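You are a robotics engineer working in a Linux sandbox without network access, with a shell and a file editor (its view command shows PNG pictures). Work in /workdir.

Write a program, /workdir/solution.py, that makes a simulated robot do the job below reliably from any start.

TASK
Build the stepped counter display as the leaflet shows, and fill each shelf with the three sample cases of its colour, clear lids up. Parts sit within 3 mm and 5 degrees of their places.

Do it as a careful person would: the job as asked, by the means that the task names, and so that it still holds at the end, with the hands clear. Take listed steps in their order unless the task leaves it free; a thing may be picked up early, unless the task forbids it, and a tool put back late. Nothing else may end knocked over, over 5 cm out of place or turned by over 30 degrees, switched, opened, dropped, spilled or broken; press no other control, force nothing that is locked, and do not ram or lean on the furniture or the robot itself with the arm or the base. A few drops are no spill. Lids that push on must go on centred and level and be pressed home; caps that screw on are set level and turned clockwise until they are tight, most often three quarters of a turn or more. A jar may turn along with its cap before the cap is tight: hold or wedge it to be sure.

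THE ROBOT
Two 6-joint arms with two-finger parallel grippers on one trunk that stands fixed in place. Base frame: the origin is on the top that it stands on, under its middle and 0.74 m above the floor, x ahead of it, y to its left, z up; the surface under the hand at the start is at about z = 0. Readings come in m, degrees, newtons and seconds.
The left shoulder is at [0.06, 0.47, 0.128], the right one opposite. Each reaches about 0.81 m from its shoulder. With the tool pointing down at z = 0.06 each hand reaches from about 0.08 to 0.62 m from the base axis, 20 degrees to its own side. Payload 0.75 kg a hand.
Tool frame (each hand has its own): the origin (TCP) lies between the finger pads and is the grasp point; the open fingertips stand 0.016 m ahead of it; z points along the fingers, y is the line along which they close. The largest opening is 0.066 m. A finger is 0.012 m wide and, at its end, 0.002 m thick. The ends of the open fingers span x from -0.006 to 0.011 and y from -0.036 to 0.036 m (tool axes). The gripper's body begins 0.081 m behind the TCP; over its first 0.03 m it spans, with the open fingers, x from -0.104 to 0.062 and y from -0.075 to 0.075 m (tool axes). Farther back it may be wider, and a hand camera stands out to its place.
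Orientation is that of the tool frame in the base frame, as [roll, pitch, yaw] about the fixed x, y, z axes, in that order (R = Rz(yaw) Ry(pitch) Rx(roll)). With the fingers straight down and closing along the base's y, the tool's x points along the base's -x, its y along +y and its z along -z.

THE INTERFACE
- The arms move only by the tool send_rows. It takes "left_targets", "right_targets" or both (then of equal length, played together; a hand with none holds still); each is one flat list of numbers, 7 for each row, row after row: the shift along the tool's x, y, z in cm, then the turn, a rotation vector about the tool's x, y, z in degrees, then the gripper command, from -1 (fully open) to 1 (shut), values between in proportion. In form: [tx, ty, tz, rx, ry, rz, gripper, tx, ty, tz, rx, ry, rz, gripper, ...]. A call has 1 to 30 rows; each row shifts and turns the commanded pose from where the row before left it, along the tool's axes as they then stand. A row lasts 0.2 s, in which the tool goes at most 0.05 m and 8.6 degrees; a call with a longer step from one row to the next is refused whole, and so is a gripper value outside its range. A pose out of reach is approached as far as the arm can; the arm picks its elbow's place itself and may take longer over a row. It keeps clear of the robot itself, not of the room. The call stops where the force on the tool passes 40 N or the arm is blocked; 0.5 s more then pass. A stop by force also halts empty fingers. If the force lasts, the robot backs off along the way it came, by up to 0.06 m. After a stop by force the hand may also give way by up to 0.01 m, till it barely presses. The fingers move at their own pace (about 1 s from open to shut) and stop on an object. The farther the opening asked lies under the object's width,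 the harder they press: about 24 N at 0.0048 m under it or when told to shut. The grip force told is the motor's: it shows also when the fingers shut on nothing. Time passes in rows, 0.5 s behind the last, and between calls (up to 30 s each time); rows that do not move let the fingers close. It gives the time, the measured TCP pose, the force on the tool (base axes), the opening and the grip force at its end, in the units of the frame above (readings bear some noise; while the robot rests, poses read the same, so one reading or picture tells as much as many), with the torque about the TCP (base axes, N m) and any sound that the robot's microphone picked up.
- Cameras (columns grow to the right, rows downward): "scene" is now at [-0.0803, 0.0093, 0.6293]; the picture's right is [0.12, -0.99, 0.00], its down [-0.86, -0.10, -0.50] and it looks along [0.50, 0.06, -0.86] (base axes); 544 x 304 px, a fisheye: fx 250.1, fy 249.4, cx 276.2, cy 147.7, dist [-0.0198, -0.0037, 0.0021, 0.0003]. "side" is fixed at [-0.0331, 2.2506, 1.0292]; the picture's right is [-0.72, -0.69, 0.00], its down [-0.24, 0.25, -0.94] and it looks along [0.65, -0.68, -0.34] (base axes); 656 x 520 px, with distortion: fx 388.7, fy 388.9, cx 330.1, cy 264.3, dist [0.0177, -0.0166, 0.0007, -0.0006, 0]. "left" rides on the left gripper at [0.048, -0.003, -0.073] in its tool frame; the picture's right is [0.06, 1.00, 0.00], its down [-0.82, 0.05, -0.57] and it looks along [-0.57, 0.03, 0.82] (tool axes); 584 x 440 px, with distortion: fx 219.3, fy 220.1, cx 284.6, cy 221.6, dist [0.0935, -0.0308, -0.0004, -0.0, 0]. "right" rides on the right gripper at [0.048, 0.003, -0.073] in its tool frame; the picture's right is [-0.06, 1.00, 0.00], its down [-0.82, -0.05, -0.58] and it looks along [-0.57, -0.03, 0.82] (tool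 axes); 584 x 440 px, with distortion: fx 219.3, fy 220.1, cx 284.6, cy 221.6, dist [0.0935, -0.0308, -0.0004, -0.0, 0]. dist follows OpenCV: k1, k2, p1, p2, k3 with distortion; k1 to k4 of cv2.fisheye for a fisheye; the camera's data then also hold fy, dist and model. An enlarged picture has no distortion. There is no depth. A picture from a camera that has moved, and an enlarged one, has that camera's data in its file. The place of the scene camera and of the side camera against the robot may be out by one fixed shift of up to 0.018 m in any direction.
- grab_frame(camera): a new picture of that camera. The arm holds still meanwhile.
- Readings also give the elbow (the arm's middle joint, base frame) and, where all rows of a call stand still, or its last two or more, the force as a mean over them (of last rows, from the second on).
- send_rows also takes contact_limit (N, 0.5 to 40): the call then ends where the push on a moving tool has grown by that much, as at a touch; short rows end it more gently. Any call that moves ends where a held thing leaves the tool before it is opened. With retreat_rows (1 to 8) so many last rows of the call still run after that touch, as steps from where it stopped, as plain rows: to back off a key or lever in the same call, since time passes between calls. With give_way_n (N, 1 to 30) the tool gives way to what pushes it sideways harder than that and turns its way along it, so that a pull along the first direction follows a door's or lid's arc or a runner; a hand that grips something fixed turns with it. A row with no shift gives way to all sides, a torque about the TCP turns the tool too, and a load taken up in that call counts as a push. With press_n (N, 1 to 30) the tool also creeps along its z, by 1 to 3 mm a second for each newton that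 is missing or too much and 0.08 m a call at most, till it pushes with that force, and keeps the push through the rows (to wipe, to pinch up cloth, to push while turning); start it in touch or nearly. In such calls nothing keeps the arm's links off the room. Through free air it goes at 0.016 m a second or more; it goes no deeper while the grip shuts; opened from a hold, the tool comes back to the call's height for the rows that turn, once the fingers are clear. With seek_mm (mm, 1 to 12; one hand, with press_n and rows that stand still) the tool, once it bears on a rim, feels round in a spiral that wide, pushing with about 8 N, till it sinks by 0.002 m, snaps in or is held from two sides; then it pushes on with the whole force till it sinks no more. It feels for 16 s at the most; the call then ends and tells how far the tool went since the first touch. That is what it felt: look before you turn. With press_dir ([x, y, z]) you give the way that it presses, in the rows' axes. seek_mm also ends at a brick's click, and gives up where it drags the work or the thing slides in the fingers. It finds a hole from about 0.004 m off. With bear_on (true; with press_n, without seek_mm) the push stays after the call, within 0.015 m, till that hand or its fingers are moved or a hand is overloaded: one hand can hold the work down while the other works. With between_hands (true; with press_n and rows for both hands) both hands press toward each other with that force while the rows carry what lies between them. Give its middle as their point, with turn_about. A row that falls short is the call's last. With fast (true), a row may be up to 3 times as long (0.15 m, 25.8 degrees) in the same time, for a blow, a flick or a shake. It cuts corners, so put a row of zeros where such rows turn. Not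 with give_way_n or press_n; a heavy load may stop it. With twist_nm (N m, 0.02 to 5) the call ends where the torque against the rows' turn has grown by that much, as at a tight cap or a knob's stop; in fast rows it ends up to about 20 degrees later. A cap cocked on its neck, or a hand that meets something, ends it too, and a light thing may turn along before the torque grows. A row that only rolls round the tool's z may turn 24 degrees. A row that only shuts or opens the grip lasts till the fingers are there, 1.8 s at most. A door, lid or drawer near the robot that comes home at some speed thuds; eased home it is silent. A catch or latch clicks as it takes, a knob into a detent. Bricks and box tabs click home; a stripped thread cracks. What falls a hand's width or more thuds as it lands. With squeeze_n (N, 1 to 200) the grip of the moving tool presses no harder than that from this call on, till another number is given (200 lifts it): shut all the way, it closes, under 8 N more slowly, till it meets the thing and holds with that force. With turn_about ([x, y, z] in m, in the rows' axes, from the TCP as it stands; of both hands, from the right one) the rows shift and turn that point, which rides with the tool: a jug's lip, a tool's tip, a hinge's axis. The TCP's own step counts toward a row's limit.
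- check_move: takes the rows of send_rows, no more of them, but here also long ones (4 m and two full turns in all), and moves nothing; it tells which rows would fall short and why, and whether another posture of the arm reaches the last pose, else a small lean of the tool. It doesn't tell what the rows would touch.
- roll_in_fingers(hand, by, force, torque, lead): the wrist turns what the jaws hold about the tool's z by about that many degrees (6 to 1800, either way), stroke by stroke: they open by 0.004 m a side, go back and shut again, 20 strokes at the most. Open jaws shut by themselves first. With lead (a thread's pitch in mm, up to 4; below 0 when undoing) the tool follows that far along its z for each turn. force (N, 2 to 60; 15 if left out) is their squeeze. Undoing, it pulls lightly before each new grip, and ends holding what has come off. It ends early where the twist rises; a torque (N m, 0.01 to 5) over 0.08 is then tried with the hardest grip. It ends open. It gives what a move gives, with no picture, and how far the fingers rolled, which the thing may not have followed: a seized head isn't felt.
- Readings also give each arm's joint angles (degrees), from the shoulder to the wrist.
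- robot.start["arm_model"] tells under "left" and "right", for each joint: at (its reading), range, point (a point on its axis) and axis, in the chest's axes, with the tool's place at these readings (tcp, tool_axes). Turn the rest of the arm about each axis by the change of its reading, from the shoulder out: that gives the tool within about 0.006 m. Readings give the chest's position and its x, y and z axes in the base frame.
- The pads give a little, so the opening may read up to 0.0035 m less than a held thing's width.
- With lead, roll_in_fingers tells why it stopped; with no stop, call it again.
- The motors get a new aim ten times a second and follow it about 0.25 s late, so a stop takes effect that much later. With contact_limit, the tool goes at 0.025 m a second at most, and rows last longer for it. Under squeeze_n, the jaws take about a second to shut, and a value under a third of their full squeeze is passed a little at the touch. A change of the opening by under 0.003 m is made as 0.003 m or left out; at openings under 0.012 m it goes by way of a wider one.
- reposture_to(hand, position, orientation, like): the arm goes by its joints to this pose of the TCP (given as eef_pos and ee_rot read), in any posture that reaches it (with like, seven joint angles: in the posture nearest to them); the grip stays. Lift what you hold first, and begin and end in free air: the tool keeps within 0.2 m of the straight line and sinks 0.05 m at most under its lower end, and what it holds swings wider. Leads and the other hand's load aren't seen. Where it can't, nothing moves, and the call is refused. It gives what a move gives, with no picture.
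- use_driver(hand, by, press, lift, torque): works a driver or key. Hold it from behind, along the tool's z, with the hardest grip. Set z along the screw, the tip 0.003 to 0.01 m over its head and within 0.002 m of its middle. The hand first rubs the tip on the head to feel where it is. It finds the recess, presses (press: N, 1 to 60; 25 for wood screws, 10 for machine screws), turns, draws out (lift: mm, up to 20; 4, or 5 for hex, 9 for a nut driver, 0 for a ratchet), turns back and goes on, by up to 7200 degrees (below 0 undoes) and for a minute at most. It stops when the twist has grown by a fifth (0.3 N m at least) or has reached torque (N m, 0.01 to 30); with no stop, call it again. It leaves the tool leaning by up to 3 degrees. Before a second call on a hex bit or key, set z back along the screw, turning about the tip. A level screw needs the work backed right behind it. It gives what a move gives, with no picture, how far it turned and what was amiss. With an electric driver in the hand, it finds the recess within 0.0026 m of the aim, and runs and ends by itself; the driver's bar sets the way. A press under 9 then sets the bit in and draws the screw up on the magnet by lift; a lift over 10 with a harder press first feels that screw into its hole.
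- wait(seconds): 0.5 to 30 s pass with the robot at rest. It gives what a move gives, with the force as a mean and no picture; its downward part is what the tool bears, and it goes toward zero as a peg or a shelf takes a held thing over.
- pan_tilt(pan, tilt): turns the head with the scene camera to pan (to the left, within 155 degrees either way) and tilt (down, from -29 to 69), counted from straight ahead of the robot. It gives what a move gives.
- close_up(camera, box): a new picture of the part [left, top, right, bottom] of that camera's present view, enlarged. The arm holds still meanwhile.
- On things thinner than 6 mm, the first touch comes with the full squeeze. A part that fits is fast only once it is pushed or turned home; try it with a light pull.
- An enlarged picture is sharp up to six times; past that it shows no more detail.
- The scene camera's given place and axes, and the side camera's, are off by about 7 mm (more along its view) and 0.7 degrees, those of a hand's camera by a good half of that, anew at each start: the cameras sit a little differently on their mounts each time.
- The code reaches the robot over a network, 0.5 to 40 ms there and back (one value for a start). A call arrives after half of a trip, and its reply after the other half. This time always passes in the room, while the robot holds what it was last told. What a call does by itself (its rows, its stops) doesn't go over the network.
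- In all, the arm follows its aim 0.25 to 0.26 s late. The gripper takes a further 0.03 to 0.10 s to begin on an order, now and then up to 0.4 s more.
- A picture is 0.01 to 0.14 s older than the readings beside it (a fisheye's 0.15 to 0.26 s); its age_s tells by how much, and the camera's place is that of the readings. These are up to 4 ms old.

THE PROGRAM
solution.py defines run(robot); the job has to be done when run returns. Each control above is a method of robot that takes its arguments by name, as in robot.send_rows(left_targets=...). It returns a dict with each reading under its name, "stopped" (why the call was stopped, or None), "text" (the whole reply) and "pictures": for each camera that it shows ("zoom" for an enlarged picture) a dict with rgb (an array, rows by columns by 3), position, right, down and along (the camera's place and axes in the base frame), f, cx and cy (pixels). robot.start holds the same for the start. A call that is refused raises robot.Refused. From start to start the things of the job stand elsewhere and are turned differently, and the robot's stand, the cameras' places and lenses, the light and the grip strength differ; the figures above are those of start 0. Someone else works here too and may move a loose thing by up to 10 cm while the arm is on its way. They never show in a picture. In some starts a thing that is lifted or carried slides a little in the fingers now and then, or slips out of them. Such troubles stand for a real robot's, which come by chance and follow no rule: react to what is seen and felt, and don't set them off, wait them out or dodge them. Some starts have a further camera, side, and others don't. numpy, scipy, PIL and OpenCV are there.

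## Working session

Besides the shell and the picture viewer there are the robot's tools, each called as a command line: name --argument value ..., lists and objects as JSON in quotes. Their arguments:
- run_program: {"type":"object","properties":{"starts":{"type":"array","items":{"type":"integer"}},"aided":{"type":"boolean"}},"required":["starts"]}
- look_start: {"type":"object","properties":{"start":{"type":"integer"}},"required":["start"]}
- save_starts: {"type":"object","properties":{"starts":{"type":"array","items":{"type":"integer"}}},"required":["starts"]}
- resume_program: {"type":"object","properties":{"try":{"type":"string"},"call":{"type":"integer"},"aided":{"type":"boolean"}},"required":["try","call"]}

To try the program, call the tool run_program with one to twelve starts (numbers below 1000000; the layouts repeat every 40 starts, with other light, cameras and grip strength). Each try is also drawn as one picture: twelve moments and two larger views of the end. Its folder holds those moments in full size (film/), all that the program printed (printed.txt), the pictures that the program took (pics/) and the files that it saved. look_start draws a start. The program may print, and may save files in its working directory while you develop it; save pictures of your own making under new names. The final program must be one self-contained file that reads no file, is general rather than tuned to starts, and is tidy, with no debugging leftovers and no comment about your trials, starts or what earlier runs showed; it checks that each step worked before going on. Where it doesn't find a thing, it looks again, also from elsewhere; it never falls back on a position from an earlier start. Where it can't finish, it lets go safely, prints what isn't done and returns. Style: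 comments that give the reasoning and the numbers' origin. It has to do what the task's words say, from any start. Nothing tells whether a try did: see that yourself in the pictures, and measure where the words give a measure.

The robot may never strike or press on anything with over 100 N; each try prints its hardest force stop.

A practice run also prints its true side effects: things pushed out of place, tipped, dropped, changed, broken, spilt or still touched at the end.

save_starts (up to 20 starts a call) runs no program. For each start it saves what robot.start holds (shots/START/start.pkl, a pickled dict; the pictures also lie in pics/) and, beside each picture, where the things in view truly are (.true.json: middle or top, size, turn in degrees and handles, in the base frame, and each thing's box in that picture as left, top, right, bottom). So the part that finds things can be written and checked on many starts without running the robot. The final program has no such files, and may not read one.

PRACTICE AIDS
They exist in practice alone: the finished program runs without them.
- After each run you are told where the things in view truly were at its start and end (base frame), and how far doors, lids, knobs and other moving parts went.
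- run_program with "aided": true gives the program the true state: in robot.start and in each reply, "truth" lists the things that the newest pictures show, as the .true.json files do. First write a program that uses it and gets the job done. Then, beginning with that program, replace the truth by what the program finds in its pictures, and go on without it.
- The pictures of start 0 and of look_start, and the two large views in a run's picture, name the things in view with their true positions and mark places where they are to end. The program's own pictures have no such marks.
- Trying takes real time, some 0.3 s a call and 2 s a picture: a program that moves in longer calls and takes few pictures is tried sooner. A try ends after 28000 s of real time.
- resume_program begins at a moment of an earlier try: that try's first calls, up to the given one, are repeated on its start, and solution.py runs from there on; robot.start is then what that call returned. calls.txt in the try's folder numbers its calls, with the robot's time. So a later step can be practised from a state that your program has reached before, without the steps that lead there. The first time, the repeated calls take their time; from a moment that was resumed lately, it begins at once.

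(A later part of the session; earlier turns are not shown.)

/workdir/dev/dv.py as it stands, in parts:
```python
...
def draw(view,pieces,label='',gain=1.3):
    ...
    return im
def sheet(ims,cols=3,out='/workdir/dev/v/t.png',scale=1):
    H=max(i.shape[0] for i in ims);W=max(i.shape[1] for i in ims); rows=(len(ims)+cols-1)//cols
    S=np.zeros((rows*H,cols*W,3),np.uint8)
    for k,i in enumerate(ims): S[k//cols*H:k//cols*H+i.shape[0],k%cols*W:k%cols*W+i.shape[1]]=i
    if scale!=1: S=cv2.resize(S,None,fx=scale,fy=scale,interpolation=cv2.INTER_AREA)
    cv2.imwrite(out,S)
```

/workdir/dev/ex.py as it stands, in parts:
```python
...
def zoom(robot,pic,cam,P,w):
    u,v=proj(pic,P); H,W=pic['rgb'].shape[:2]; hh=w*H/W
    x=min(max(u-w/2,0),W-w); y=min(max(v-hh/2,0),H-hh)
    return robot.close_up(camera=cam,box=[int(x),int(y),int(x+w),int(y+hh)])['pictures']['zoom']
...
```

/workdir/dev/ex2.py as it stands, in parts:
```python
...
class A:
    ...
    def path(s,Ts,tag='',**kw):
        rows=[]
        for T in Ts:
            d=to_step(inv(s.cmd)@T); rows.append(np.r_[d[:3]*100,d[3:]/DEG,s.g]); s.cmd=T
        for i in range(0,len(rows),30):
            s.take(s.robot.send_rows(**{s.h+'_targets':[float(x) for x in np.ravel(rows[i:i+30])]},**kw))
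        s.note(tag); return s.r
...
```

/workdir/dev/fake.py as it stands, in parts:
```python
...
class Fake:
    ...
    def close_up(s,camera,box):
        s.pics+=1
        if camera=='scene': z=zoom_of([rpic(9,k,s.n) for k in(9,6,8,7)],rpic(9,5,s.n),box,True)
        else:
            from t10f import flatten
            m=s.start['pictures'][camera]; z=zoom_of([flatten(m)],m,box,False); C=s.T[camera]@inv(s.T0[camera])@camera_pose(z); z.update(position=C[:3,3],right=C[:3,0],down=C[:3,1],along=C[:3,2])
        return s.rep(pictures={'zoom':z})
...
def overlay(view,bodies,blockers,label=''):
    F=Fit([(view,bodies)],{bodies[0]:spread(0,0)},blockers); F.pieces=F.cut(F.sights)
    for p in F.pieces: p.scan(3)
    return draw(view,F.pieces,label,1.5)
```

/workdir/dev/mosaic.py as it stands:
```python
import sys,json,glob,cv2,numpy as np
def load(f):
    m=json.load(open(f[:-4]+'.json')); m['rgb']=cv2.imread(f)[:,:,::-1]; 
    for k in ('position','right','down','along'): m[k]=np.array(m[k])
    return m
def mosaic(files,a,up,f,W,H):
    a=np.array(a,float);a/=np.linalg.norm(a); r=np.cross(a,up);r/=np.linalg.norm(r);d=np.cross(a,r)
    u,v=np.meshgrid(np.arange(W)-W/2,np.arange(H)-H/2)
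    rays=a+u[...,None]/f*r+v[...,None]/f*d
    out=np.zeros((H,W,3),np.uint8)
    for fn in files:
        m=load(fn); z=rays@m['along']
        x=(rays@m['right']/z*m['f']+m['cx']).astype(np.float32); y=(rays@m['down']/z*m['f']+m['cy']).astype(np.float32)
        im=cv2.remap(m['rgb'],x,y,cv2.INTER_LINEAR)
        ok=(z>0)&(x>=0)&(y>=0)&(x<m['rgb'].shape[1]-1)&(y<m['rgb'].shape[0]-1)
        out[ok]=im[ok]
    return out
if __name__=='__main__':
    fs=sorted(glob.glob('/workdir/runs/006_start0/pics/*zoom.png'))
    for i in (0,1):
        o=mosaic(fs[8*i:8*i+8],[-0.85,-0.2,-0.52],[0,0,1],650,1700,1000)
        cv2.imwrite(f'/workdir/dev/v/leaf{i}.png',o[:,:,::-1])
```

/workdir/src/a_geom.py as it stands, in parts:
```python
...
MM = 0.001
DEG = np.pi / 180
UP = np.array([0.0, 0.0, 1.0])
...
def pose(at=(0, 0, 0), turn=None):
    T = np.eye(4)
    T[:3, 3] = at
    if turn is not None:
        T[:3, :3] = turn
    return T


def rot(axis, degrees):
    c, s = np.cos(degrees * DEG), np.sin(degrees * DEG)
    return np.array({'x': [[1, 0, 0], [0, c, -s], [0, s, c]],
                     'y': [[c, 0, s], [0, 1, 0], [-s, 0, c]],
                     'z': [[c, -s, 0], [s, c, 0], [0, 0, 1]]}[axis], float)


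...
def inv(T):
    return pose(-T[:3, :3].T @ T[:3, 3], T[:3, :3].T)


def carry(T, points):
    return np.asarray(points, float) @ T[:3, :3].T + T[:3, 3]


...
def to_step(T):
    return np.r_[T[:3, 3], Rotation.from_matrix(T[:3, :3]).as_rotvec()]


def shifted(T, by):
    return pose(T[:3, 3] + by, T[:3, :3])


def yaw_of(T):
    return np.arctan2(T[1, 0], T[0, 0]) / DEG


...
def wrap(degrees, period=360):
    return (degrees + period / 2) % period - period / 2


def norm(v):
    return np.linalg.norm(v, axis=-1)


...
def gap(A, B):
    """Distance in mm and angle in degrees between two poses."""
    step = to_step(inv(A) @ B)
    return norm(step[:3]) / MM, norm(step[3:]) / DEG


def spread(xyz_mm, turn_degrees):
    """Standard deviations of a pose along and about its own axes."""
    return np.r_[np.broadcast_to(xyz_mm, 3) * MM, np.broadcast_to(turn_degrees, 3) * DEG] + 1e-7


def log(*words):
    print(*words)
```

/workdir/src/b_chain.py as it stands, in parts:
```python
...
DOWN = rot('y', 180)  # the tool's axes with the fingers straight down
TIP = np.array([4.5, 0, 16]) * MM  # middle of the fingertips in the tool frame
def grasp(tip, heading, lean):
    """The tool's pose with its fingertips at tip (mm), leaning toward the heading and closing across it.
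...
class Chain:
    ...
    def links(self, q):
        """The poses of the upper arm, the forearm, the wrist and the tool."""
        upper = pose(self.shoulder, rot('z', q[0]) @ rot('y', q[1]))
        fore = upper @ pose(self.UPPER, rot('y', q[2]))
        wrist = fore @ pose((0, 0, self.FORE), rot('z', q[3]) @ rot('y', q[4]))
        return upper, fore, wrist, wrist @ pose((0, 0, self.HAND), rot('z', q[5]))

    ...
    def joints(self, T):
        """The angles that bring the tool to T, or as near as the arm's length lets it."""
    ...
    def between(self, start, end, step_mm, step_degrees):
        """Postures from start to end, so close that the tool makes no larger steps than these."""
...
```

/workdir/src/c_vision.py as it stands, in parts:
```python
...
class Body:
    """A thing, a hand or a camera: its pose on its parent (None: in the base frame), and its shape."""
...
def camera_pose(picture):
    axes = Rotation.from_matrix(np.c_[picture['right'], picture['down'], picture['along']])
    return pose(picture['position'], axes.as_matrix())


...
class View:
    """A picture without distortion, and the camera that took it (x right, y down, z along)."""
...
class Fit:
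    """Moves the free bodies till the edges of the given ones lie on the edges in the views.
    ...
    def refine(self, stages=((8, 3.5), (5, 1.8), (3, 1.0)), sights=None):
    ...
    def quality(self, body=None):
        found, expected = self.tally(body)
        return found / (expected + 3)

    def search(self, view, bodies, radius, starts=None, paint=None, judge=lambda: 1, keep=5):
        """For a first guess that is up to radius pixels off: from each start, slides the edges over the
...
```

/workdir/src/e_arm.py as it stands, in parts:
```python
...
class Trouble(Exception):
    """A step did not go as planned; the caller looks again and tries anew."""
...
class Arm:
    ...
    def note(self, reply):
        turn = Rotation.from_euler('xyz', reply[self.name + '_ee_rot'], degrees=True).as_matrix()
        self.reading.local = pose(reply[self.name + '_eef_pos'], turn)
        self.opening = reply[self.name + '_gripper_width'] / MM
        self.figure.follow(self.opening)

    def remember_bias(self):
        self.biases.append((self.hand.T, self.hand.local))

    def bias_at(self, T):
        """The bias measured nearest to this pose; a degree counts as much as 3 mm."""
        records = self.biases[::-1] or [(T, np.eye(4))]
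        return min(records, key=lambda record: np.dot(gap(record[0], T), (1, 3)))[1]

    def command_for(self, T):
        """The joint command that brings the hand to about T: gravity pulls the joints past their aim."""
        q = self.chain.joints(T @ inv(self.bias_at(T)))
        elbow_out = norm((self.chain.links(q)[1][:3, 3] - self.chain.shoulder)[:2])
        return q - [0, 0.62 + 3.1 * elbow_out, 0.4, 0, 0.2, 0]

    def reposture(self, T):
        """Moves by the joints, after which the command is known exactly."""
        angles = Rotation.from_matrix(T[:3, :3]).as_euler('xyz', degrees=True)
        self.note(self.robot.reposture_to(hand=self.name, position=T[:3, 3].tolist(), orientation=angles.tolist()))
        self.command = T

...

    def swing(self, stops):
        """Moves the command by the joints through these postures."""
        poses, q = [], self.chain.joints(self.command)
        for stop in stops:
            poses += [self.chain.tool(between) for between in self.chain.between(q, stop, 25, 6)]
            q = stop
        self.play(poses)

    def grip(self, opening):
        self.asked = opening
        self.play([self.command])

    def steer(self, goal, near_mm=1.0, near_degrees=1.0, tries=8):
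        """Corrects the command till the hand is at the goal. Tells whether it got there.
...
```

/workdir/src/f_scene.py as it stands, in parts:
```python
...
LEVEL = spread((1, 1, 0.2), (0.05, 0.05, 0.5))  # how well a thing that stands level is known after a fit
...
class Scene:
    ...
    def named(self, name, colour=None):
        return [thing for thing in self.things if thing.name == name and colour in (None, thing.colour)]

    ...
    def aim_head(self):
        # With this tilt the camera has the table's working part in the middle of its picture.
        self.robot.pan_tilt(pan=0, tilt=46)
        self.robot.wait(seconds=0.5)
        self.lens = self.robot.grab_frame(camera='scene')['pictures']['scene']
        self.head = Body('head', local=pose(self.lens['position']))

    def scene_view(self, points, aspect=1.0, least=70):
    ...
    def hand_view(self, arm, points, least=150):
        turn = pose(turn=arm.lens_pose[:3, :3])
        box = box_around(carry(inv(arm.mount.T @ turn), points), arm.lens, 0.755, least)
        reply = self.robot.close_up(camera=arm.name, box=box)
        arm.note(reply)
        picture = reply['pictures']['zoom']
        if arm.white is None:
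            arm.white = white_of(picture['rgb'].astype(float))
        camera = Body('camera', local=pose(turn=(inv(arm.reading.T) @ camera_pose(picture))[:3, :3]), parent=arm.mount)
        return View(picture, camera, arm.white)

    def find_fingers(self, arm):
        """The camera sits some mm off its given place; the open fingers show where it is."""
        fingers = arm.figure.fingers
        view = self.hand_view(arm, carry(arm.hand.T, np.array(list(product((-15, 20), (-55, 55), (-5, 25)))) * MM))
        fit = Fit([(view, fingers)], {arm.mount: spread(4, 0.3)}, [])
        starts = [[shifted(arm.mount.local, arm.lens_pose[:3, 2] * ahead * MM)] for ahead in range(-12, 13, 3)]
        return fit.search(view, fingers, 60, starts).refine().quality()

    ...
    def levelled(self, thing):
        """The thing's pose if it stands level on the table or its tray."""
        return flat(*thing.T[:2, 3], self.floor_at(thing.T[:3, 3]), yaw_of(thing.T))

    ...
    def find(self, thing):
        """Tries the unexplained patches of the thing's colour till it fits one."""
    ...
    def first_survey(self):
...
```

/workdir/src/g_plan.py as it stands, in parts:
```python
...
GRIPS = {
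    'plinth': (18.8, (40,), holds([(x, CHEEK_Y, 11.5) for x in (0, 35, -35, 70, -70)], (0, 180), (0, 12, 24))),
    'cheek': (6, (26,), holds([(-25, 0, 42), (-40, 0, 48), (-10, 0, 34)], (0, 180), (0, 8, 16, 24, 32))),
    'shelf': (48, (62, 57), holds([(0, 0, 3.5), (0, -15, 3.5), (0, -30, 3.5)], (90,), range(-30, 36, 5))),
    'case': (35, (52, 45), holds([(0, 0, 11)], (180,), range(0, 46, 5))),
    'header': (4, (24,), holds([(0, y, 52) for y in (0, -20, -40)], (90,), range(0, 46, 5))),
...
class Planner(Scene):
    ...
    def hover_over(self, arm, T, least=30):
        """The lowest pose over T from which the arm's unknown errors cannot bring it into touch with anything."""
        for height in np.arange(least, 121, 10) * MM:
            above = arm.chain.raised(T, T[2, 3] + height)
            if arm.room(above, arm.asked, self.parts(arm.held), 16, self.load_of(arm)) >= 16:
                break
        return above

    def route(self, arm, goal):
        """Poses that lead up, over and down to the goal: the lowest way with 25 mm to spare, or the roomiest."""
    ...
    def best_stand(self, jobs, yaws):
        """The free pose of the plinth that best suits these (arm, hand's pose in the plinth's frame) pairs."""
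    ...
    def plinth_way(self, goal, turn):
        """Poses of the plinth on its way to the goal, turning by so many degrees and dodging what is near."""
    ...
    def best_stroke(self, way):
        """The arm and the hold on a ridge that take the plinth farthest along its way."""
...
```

```bash
cd /workdir && python3 - <<'EOF'
p='/workdir/src/e_arm.py'; s=open(p).read()
old=s[s.index("    def command_for"):s.index("    def reposture")]
new='''    def lag(self, q, way=0):
        """By how much the joints stand past their aim: gravity pulls them on, friction holds them back on their way."""
        elbow_out = norm((self.chain.links(q)[1][:3, 3] - self.chain.shoulder)[:2])
        sag = np.array([0, 0.62 + 3.1 * elbow_out, 0.4, 0, 0.2, 0])
        friction = np.array([0.15, 0.45 + 1.6 * elbow_out, 0.4, 0.2, 0.2, 0.1])
        return sag - friction * np.tanh(np.asarray(way) / 0.3)

    def follow(self, poses, lead=0, step_mm=25):
        """Takes the hand through these true poses without feedback. lead: degrees to add against a load."""
        q, stops = self.chain.joints(self.reading.T), []
        for T in poses:
            onward = self.chain.joints(T @ inv(self.hand.local))
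            if np.abs(onward - q).max() > 0.1:
                stops += [stop - self.lag(stop, onward - q) + lead for stop in (q, onward)]
            q = onward
        self.swing(stops or [q - self.lag(q)], step_mm)

    def shift(self, by, step_mm=10):
        """Moves the hand straight by so many mm from where it is."""
        self.follow([shifted(self.hand.T, np.array(by) * MM * part) for part in (0.25, 0.5, 1)], step_mm=step_mm)

    def relax(self):
        """Takes away any push, so that the hand does not spring aside when it lets go."""
        self.follow([])

'''
s=s.replace(old,new)
s=s.replace('''    def swing(self, stops):''','''    def swing(self, stops, step_mm=25):''').replace("self.chain.between(q, stop, 25, 6)","self.chain.between(q, stop, step_mm, 6)")
open(p,'w').write(s)
EOF
cat > src/h_work.py <<'EOF'
from g_plan import *


# ------------------------------------------------------------------ looking with the hands, taking and moving

class Worker(Planner):
    def parking(self, arm):
        """Beside the work, out of the scene camera's way."""
        return pose((0.33, 0.5 if arm is self.left else -0.42, 0.27), DOWN)

    def wake(self):
        for arm in self.arms:
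            arm.reposture(shifted(arm.reading.T, UP * max(0.01, 0.24 - arm.reading.T[2, 3])))
            arm.follow([self.parking(arm)])
        self.aim_head()
        for arm in self.arms:
            log('fingers', round(self.find_fingers(arm), 2))

    def travel(self, arm, goal):
        way = self.route(arm, goal)
        arm.hand.local = arm.bias_at(goal)
        arm.follow(way, step_mm=30)

    def park(self, arm):
        if gap(arm.hand.T, self.parking(arm))[0] > 40:
            self.travel(arm, self.parking(arm))

    def look(self, arm, target, points, first):
        """Measures the hand, and what it holds, against the things round the target.

        first: the hand has come a long way, so its bias is known only roughly.
        """
        if first:
            points = (points[:, None] + 0.022 * np.array(list(product((-1, 1), (-1, 1), (0,))))).reshape(-1, 3)
        view = self.hand_view(arm, points)
        blockers, free = self.blockers(), {}
        around = [thing for thing in self.things if thing.colour and thing is not arm.held
                  and norm(thing.T[:3, 3] - target.T[:3, 3]) < 0.13 + target.shape.radius]
        if arm.held:
            free[arm.pads] = spread((2, 0.7, 2), (1.5, 4, 1.5))
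            if first:
                starts = [[arm.pads.local @ pose(turn=rot('y', turn))] for turn in (-8, -4, 0, 4, 8)]
                Fit([], free, blockers).search(view, [arm.held], 0.08 * view.f, starts, keep=3)
        free[arm.hand] = spread(8, 3) if first else spread(1.5, 0.7)
        if first:
            eye = inv(arm.hand.T) @ view.camera.T
            starts = [[arm.hand.local @ eye @ pose((0, 0, ahead * MM), rot('z', turn)) @ inv(eye)]
                      for ahead, turn in product((-10, -5, 0, 5, 10), (-6, -3, 0, 3, 6))]
            Fit([], {arm.hand: free[arm.hand]}, blockers).search(view, around, 0.16 * view.f, starts)
        free.update({thing: LEVEL if thing.parent is None else SEATED for thing in around})
        fit = Fit([(view, around + [arm.held] * bool(arm.held))], free, blockers).refine()
        arm.remember_bias()
        log(f'look {arm.name} {target.name} q{fit.quality(target):.2f} all{fit.quality():.2f}',
            f'held{fit.quality(arm.held):.2f}' if arm.held else '', 'bias', show(arm.hand.local),
            show(arm.pads.local @ pose(-TIP)) if arm.held else '')
        return fit

    def come_to(self, arm, thing, hold, opening):
        """Brings the open fingers round a thing."""
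        arm.asked = opening
        corners = carry(thing.T, thing.shape.corners)
        self.travel(arm, self.hover_over(arm, thing.T @ hold))
        if self.look(arm, thing, corners, True).quality(thing) < 0.3:
            raise Trouble(f'the {thing.name} is not where it was')
        top = max(corners[:, 2].max() - carry(thing.T @ hold, TIP)[2], 0)
        arm.steer(shifted(thing.T @ hold, UP * (min(top, 0.012) + 0.012)), 1.5, 1.0)
        if self.look(arm, thing, corners, False).quality(thing) < 0.3:
            raise Trouble(f'the {thing.name} is not where it was')
        arm.steer(shifted(thing.T @ hold, UP * 0.008), 1.0, 1.5, 3)
        arm.steer(thing.T @ hold, 1.0, 2.5, 3)
        log('at', thing.name, show(inv(thing.T @ hold) @ arm.hand.T))

    def take(self, arm, thing, hold, opening):
        self.come_to(arm, thing, hold, opening)
        arm.grip(0)
        log('opening', arm.opening)
        if not -4.5 < arm.opening - GRIPS[thing.name][0] < 2.5:
            raise Trouble(f'the fingers missed the {thing.name}')

    def drag_plinth(self, goal, turn):
        plinth = self.named('plinth')[0]
        way = self.plinth_way(goal, turn)
        arm, hold, stroke = self.best_stroke(way)
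        self.park(self.left if arm is self.right else self.right)
        self.take(arm, plinth, hold, 40)
        lead = np.zeros(6)
        for first in range(0, len(stroke), 2):
            arm.follow([T @ hold for T in stroke[first:first + 2]], lead, step_mm=8)
            want = stroke[first:first + 2][-1] @ hold
            miss = arm.chain.joints(want @ inv(arm.hand.local)) - arm.chain.joints(arm.reading.T)
            lead = (lead + 0.7 * miss).clip(-4, 4)
            log('drag', ((arm.hand.T[:3, 3] - want[:3, 3]) / MM).round(1), miss.round(1), lead.round(1), arm.opening)
        arm.relax()
        plinth.local = arm.hand.T @ inv(hold)
        plinth.local = self.levelled(plinth)
        arm.grip(32)
        arm.shift((0, 0, 45))
        return arm
EOF
cat >> src/a_geom.py <<'EOF'


def show(T):
    return (to_step(T) / [MM, MM, MM, DEG, DEG, DEG]).round(1).tolist()
EOF
sed -i 's/^LEVEL = \(.*\)$/LEVEL = \1\nSEATED = spread((0.4, 0.3, 0.2), (0.3, 0.1, 0.2))  # and a part on the display/' src/f_scene.py
cat > dev/harness.py <<'EOF'
# development wrapper: counts calls, saves state and overlays
import sys,pickle,os; sys.path.insert(0,'/workdir/src'); sys.path.insert(0,'/workdir/dev')
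import c_vision
from dv import *
class Proxy:
    def __init__(s,robot,n=0): s.__dict__.update(robot=robot,n=n,start=robot.start,Refused=robot.Refused,last=robot.start)
    def __getattr__(s,name):
        if name.startswith('__'): raise AttributeError(name)
        def f(**k): s.n+=1; s.last=getattr(s.robot,name)(**k); return s.last
        return f
    def __reduce__(s): return (int,())
def save(s,tag):
    views,s.views=s.views,[]; pickle.dump((s,s.robot.n),open(f'state_{tag}.pkl','wb')); s.views=views; print('STATE',tag,'call',s.robot.n,'t',s.robot.last.get('time'))
def load_state(robot,run,tag):
    s,n=pickle.load(open(f'/workdir/runs/{run}/state_{tag}.pkl','rb')); s.robot=Proxy(robot,n)
    for a in s.arms: a.robot=s.robot
    return s
K=[0]
def snap(fit,label=''):
    for v in {id(p.view):p.view for p in fit.pieces}.values():
        K[0]+=1; cv2.imwrite(f'ov{K[0]:03d}.jpg',draw(v,fit.pieces,f'{K[0]} {label}',1.4))
def watch(cls):
    look=cls.look
    def wrapped(self,arm,target,*a,**k):
        fit=look(self,arm,target,*a,**k); snap(fit,target.name); print('   ov',K[0],'call',self.robot.n); return fit
    cls.look=wrapped
EOF
cat > dev/ov.py <<'EOF'
import sys,glob,cv2
from dv import sheet
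d=glob.glob(f'/workdir/runs/{int(sys.argv[1].split(":")[0]):03d}_start{sys.argv[1].split(":")[1] if ":" in sys.argv[1] else "*"}')[0]
ims=[cv2.imread(f'{d}/ov{int(k):03d}.jpg') for k in sys.argv[2:]]; sheet(ims,2 if len(ims)<5 else 3,scale=1 if len(ims)<5 else 0.75)
EOF
cat > solution.py <<'EOF'
import sys; sys.path.insert(0,'/workdir/dev')
from harness import *
from h_work import *
watch(Worker)
def seat(k): return pose((0,k*.088,.008))
def run(robot):
    s=Worker(Proxy(robot)); s.wake(); s.first_survey(); save(s,'survey')
    P=s.named('plinth')[0]
    m,G=s.best_stand([(s.left,seat(k)@grasp((-25,0,42),0,16)) for k in(-1,1)],range(-90,-19,10))
    print(m,show(G))
    arm=s.drag_plinth(G,wrap(yaw_of(G)-yaw_of(P.T),180)); print(show(P.T))
    s.look(arm,P,carry(P.T,P.shape.corners),True)
    s.park(arm); s.views=[s.scene_view(np.array(list(product((0.12, 0.74), (-0.55, 0.55), (0,)))), 0.6)]; s.find(P); save(s,'dragged')
EOF
```

```text
(no output)
```

run_program --starts '[1]'

```text
start 1: the program crashed; ended at 12 s after 8 calls; force stops 0; side effects: none; picture: runs/022_start1/film.png
truly, at the start (base frame, m): display plinth middle [0.498, -0.008, 0.011], turned 84.0 degrees; stepped cheek middle [0.48, 0.187, 0.055], turned 90.0 degrees; stepped cheek middle [0.48, 0.235, 0.055], turned 90.0 degrees; display shelf middle [0.508, -0.296, 0.009], turned 80.0 degrees; sample case middle [0.48, 0.345, 0.013], turned 83.0 degrees; sample case middle [0.555, 0.285, 0.013], turned 83.0 degrees; sample case middle [0.384, 0.284, 0.013], turned -45.0 degrees; display shelf middle [0.435, -0.283, 0.009], turned 80.0 degrees; sample case middle [0.563, 0.419, 0.013], turned -130.0 degrees; sample case middle [0.31, 0.346, 0.009], turned 131.0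 degrees; sample case middle [0.48, 0.285, 0.013], turned 98.0 degrees; display shelf middle [0.581, -0.31, 0.009], turned 80.0 degrees; sample case middle [0.405, 0.345, 0.013], turned 98.0 degrees; sample case middle [0.423, 0.418, 0.013], turned -31.0 degrees; sample case middle [0.555, 0.345, 0.013], turned 88.0 degrees; header sign middle [0.374, -0.272, 0.042], turned 80.0 degrees
truly, at the end (base frame, m): display plinth middle [0.498, -0.008, 0.011], turned 84.0 degrees; stepped cheek middle [0.48, 0.187, 0.055], turned 90.0 degrees; stepped cheek middle [0.48, 0.235, 0.055], turned 90.0 degrees; display shelf middle [0.508, -0.296, 0.009], turned 80.0 degrees; sample case middle [0.48, 0.345, 0.013], turned 83.0 degrees; sample case middle [0.555, 0.285, 0.013], turned 83.0 degrees; sample case middle [0.384, 0.284, 0.013], turned -45.0 degrees; display shelf middle [0.435, -0.283, 0.009], turned 80.0 degrees; sample case middle [0.563, 0.419, 0.013], turned -130.0 degrees; sample case middle [0.31, 0.346, 0.009], turned 131.0 degrees; sample case middle [0.48, 0.285, 0.013], turned 98.0 degrees; display shelf middle [0.581, -0.31, 0.009], turned 80.0 degrees; sample case middle [0.405, 0.345, 0.013], turned 98.0 degrees; sample case middle [0.423, 0.418, 0.013], turned -31.0 degrees; sample case middle [0.555, 0.345, 0.013], turned 88.0 degrees; header sign middle [0.374, -0.272, 0.042], turned 80.0 degrees
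Traceback (most recent call last):
  File "solution.py", line 7, in run
    s=Worker(Proxy(robot)); s.wake(); s.first_survey(); save(s,'survey')
                            ~~~~~~^^
  File "/workdir/src/h_work.py", line 17, in wake
    log('fingers', round(self.find_fingers(arm), 2))
                         ~~~~~~~~~~~~~~~~~^^^^^
  File "/workdir/src/f_scene.py", line 67, in find_fingers
    view = self.hand_view(arm, carry(arm.hand.T, np.array(list(product((-15, 20), (-55, 55), (-5, 25)))) * MM))
  File "/workdir/src/f_scene.py", line 57, in hand_view
    arm.note(reply)
    ~~~~~~~~^^^^^^^
  File "/workdir/src/e_arm.py", line 57, in note
    turn = Rotation.from_euler('xyz', reply[self.name + '_ee_rot'], degrees=True).as_matrix()
                                      ~~~~~^^^^^^^^^^^^^^^^^^^^^^^
KeyError: 'left_ee_rot'
```

```bash
cd /workdir && python3 - <<'EOF'
p='/workdir/src/f_scene.py'; s=open(p).read()
s=s.replace("""        reply = self.robot.close_up(camera=arm.name, box=box)
        arm.note(reply)
        picture = reply['pictures']['zoom']
""","""        picture = self.robot.close_up(camera=arm.name, box=box)['pictures']['zoom']
""").replace("""        turn = pose(turn=arm.lens_pose[:3, :3])
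""","""        arm.note(self.robot.wait(seconds=0.5))
        turn = pose(turn=arm.lens_pose[:3, :3])
""")
open(p,'w').write(s)
EOF
```

```text
(no output)
```

run_program --starts '[1]'

```text
start 1: the program crashed; ended at 48 s after 35 calls; force stops 0; side effects: show plinth is still touched; picture: runs/023_start1/film.png
truly, at the start (base frame, m): display plinth middle [0.498, -0.008, 0.011], turned 84.0 degrees; stepped cheek middle [0.48, 0.187, 0.055], turned 90.0 degrees; stepped cheek middle [0.48, 0.235, 0.055], turned 90.0 degrees; display shelf middle [0.508, -0.296, 0.009], turned 80.0 degrees; sample case middle [0.48, 0.345, 0.013], turned 83.0 degrees; sample case middle [0.555, 0.285, 0.013], turned 83.0 degrees; sample case middle [0.384, 0.284, 0.013], turned -45.0 degrees; display shelf middle [0.435, -0.283, 0.009], turned 80.0 degrees; sample case middle [0.563, 0.419, 0.013], turned -130.0 degrees; sample case middle [0.31, 0.346, 0.009], turned 131.0 degrees; sample case middle [0.48, 0.285, 0.013], turned 98.0 degrees; display shelf middle [0.581, -0.31, 0.009], turned 80.0 degrees; sample case middle [0.405, 0.345, 0.013], turned 98.0 degrees; sample case middle [0.423, 0.418, 0.013], turned -31.0 degrees; sample case middle [0.555, 0.345, 0.013], turned 88.0 degrees; header sign middle [0.374, -0.272, 0.042], turned 80.0 degrees
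truly, at the end (base frame, m): display plinth middle [0.499, -0.007, 0.011], turned 84.0 degrees; stepped cheek middle [0.48, 0.187, 0.055], turned 90.0 degrees; stepped cheek middle [0.48, 0.235, 0.055], turned 90.0 degrees; display shelf middle [0.508, -0.296, 0.009], turned 80.0 degrees; sample case middle [0.48, 0.345, 0.013], turned 83.0 degrees; sample case middle [0.555, 0.285, 0.013], turned 83.0 degrees; sample case middle [0.384, 0.284, 0.013], turned -45.0 degrees; display shelf middle [0.435, -0.283, 0.009], turned 80.0 degrees; sample case middle [0.563, 0.419, 0.013], turned -130.0 degrees; sample case middle [0.31, 0.346, 0.009], turned 131.0 degrees; sample case middle [0.48, 0.285, 0.013], turned 98.0 degrees; display shelf middle [0.581, -0.31, 0.009], turned 80.0 degrees; sample case middle [0.405, 0.345, 0.013], turned 98.0 degrees; sample case middle [0.423, 0.418, 0.013], turned -31.0 degrees; sample case middle [0.555, 0.345, 0.013], turned 88.0 degrees; header sign middle [0.374, -0.272, 0.042], turned 80.0 degrees
fingers 0.89
fingers 0.77
find plinth wood [500.4   5.4  -0.6] 175 q0.75 c1.00
find shelf yellow [ 586.6 -296.3    0.1] 170 q0.95 c1.00
find shelf pink [ 513.  -283.1    1. ] 170 q0.92 c1.00
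find cheek wood [482.  248.8   3.5] 0 q0.87 c1.00
find cheek wood [482.3 200.8   3.1] 0 q0.89 c0.99
head [ 0.   -0.   -1.42 -0.28 -0.23 -0.  ]
easel [274.1  55.9  -0.3] -4.2 0.72
tray [482.6 316.1   1.2] 0.1 0.86
find header blue [ 383.  -262.6    2.3] 170 q0.75 c0.98
find shelf teal [ 442.2 -272.9    3.8] 170 q0.91 c0.86
tray [ 489.5 -281.4    1.8] 169.9 0.76
find case pink [387.8 293.9   3.8] 45 q0.54 c0.99
find case pink [483.7 355.5   3.8] 84 q0.57 c1.00
find case pink [559.1 295.8   3.8] 84 q0.58 c1.00
find case teal [566.1 429.6   4. ] 52 q0.56 c0.86
find case teal [313.4 355.9  -0. ] 43 q0.50 c0.59
find case teal [484.3 291.7   4. ] 7 q0.49 c0.50
find case yellow [426.6 428.2   4. ] 60 q0.56 c0.93
find case yellow [408.7 355.4   3.8] 98 q0.54 c0.94
find case yellow [558.5 355.5   3.9] -3 q0.53 c0.96
STATE survey call 18 t None
0.727747362429018 [430.0, 20.0, 0.0, 0.0, 0.0, -60.0]
look right plinth q0.81 all0.81  bias [5.8, -14.1, -10.4, 0.5, -0.6, -1.3] 
   ov 1 call 22
look right plinth q0.89 all0.89  bias [5.9, -14.0, -10.3, 0.7, -0.7, -1.2] 
   ov 2 call 28
at plinth [0.8, -1.3, -7.9, 1.5, 1.5, -0.1]
opening 24.099999999999998
Traceback (most recent call last):
  File "solution.py", line 11, in run
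    arm=s.drag_plinth(G,wrap(yaw_of(G)-yaw_of(P.T),180)); print(show(P.T))
  File "/workdir/src/h_work.py", line 85, in drag_plinth
    self.take(arm, plinth, hold, 40)
    ~~~~~~~~~^^^^^^^^^^^^^^^^^^^^^^^
  File "/workdir/src/h_work.py", line 78, in take
    raise Trouble(f'the fingers missed the {thing.name}')
e_arm.Trouble: the fingers missed the plinth
```

```bash
cd /workdir/dev && python3 - <<'EOF'
from dv import *
d='/workdir/runs/023_start1'
print(sorted(glob.glob(d+'/film/*'))[-3:]); print(open(d+'/calls.txt').read()[-500:])
ims=[cv2.imread(f'{d}/ov00{k}.jpg') for k in (1,2)]; sheet(ims,2)
EOF
```

```text
['/workdir/runs/023_start1/film/09_44s.png', '/workdir/runs/023_start1/film/10_44s.png', '/workdir/runs/023_start1/film/11_48s.png']
e_up
10 13.8 s wait
11 13.8 s close_up
12 14.0 s close_up
13 14.1 s close_up
14 15.3 s close_up
15 16.4 s close_up
16 22.3 s close_up
17 22.6 s close_up
18 23.9 s close_up
19 33.7 s send_rows
20 36.2 s send_rows
21 37.2 s wait
22 37.2 s close_up
23 38.9 s send_rows
24 39.6 s send_rows
25 40.3 s send_rows
26 41.0 s send_rows
27 42.0 s wait
28 42.0 s close_up
29 42.8 s send_rows
30 43.5 s send_rows
31 44.2 s send_rows
32 45.0 s send_rows
33 45.7 s send_rows
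34 46.4 s send_rows
35 47.5 s send_rows
```

View /workdir/dev/v/t.png

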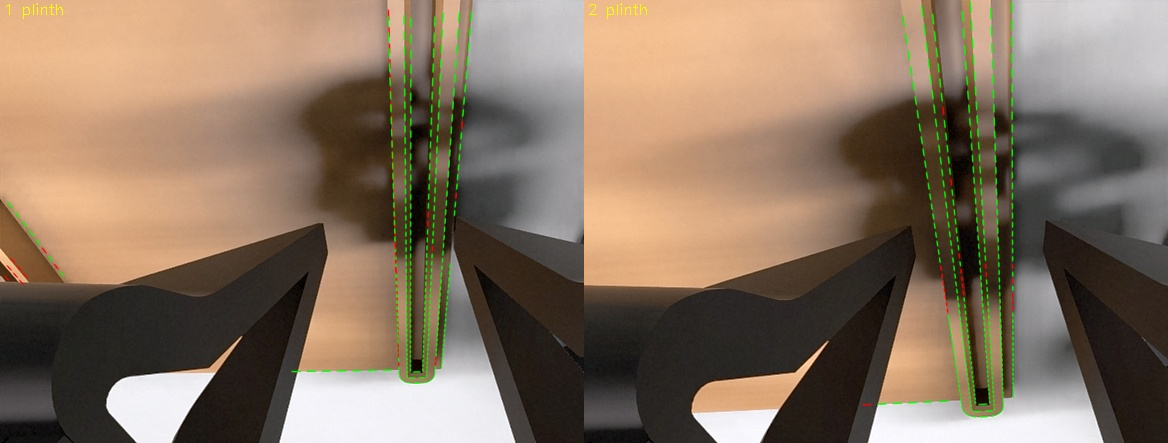

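```bash
cd /workdir/dev && python3 - <<'EOF'
from harness import *
from fake import *
from h_work import *
s,n=pickle.load(open('../runs/023_start1/state_survey.pkl','rb'))
for a in s.arms: print(a.name,show(a.mount.local),a.lens_pose[:3,3]*1000,a.opening)
ims=[]
import os; print(sorted(os.listdir('../runs/023_start1/pics'))[-8:])
for a,k in ((s.left,9),(s.right,11)):
    fn=sorted(glob.glob('../runs/023_start1/pics/*zoom.png'))[0 if a is s.left else 1]; m=load(fn)
    cam=Body('c',local=pose(turn=(inv(a.reading.T)@camera_pose(m))[:3,:3]),parent=a.mount); ims.append(overlay(View(m,cam),a.figure.fingers,[]))
    print((inv(a.reading.T)@camera_pose(m))[:3,3]*1000)
sheet(ims,2)
EOF
```

```text
left [49.4, 2.7, -72.6, -0.1, -0.2, -0.2] [ 48.54  -4.21 -72.34] 66.0
right [40.3, 5.5, -64.2, 0.1, -0.3, 0.1] [ 47.95   2.85 -73.04] 66.0
['020_zoom.json', '020_zoom.png', '021_zoom.json', '021_zoom.png', '026_zoom.json', '026_zoom.png', '033_zoom.json', '033_zoom.png']
[ 48.34  -3.93 -72.25]
[ 48.34   3.14 -72.66]
```

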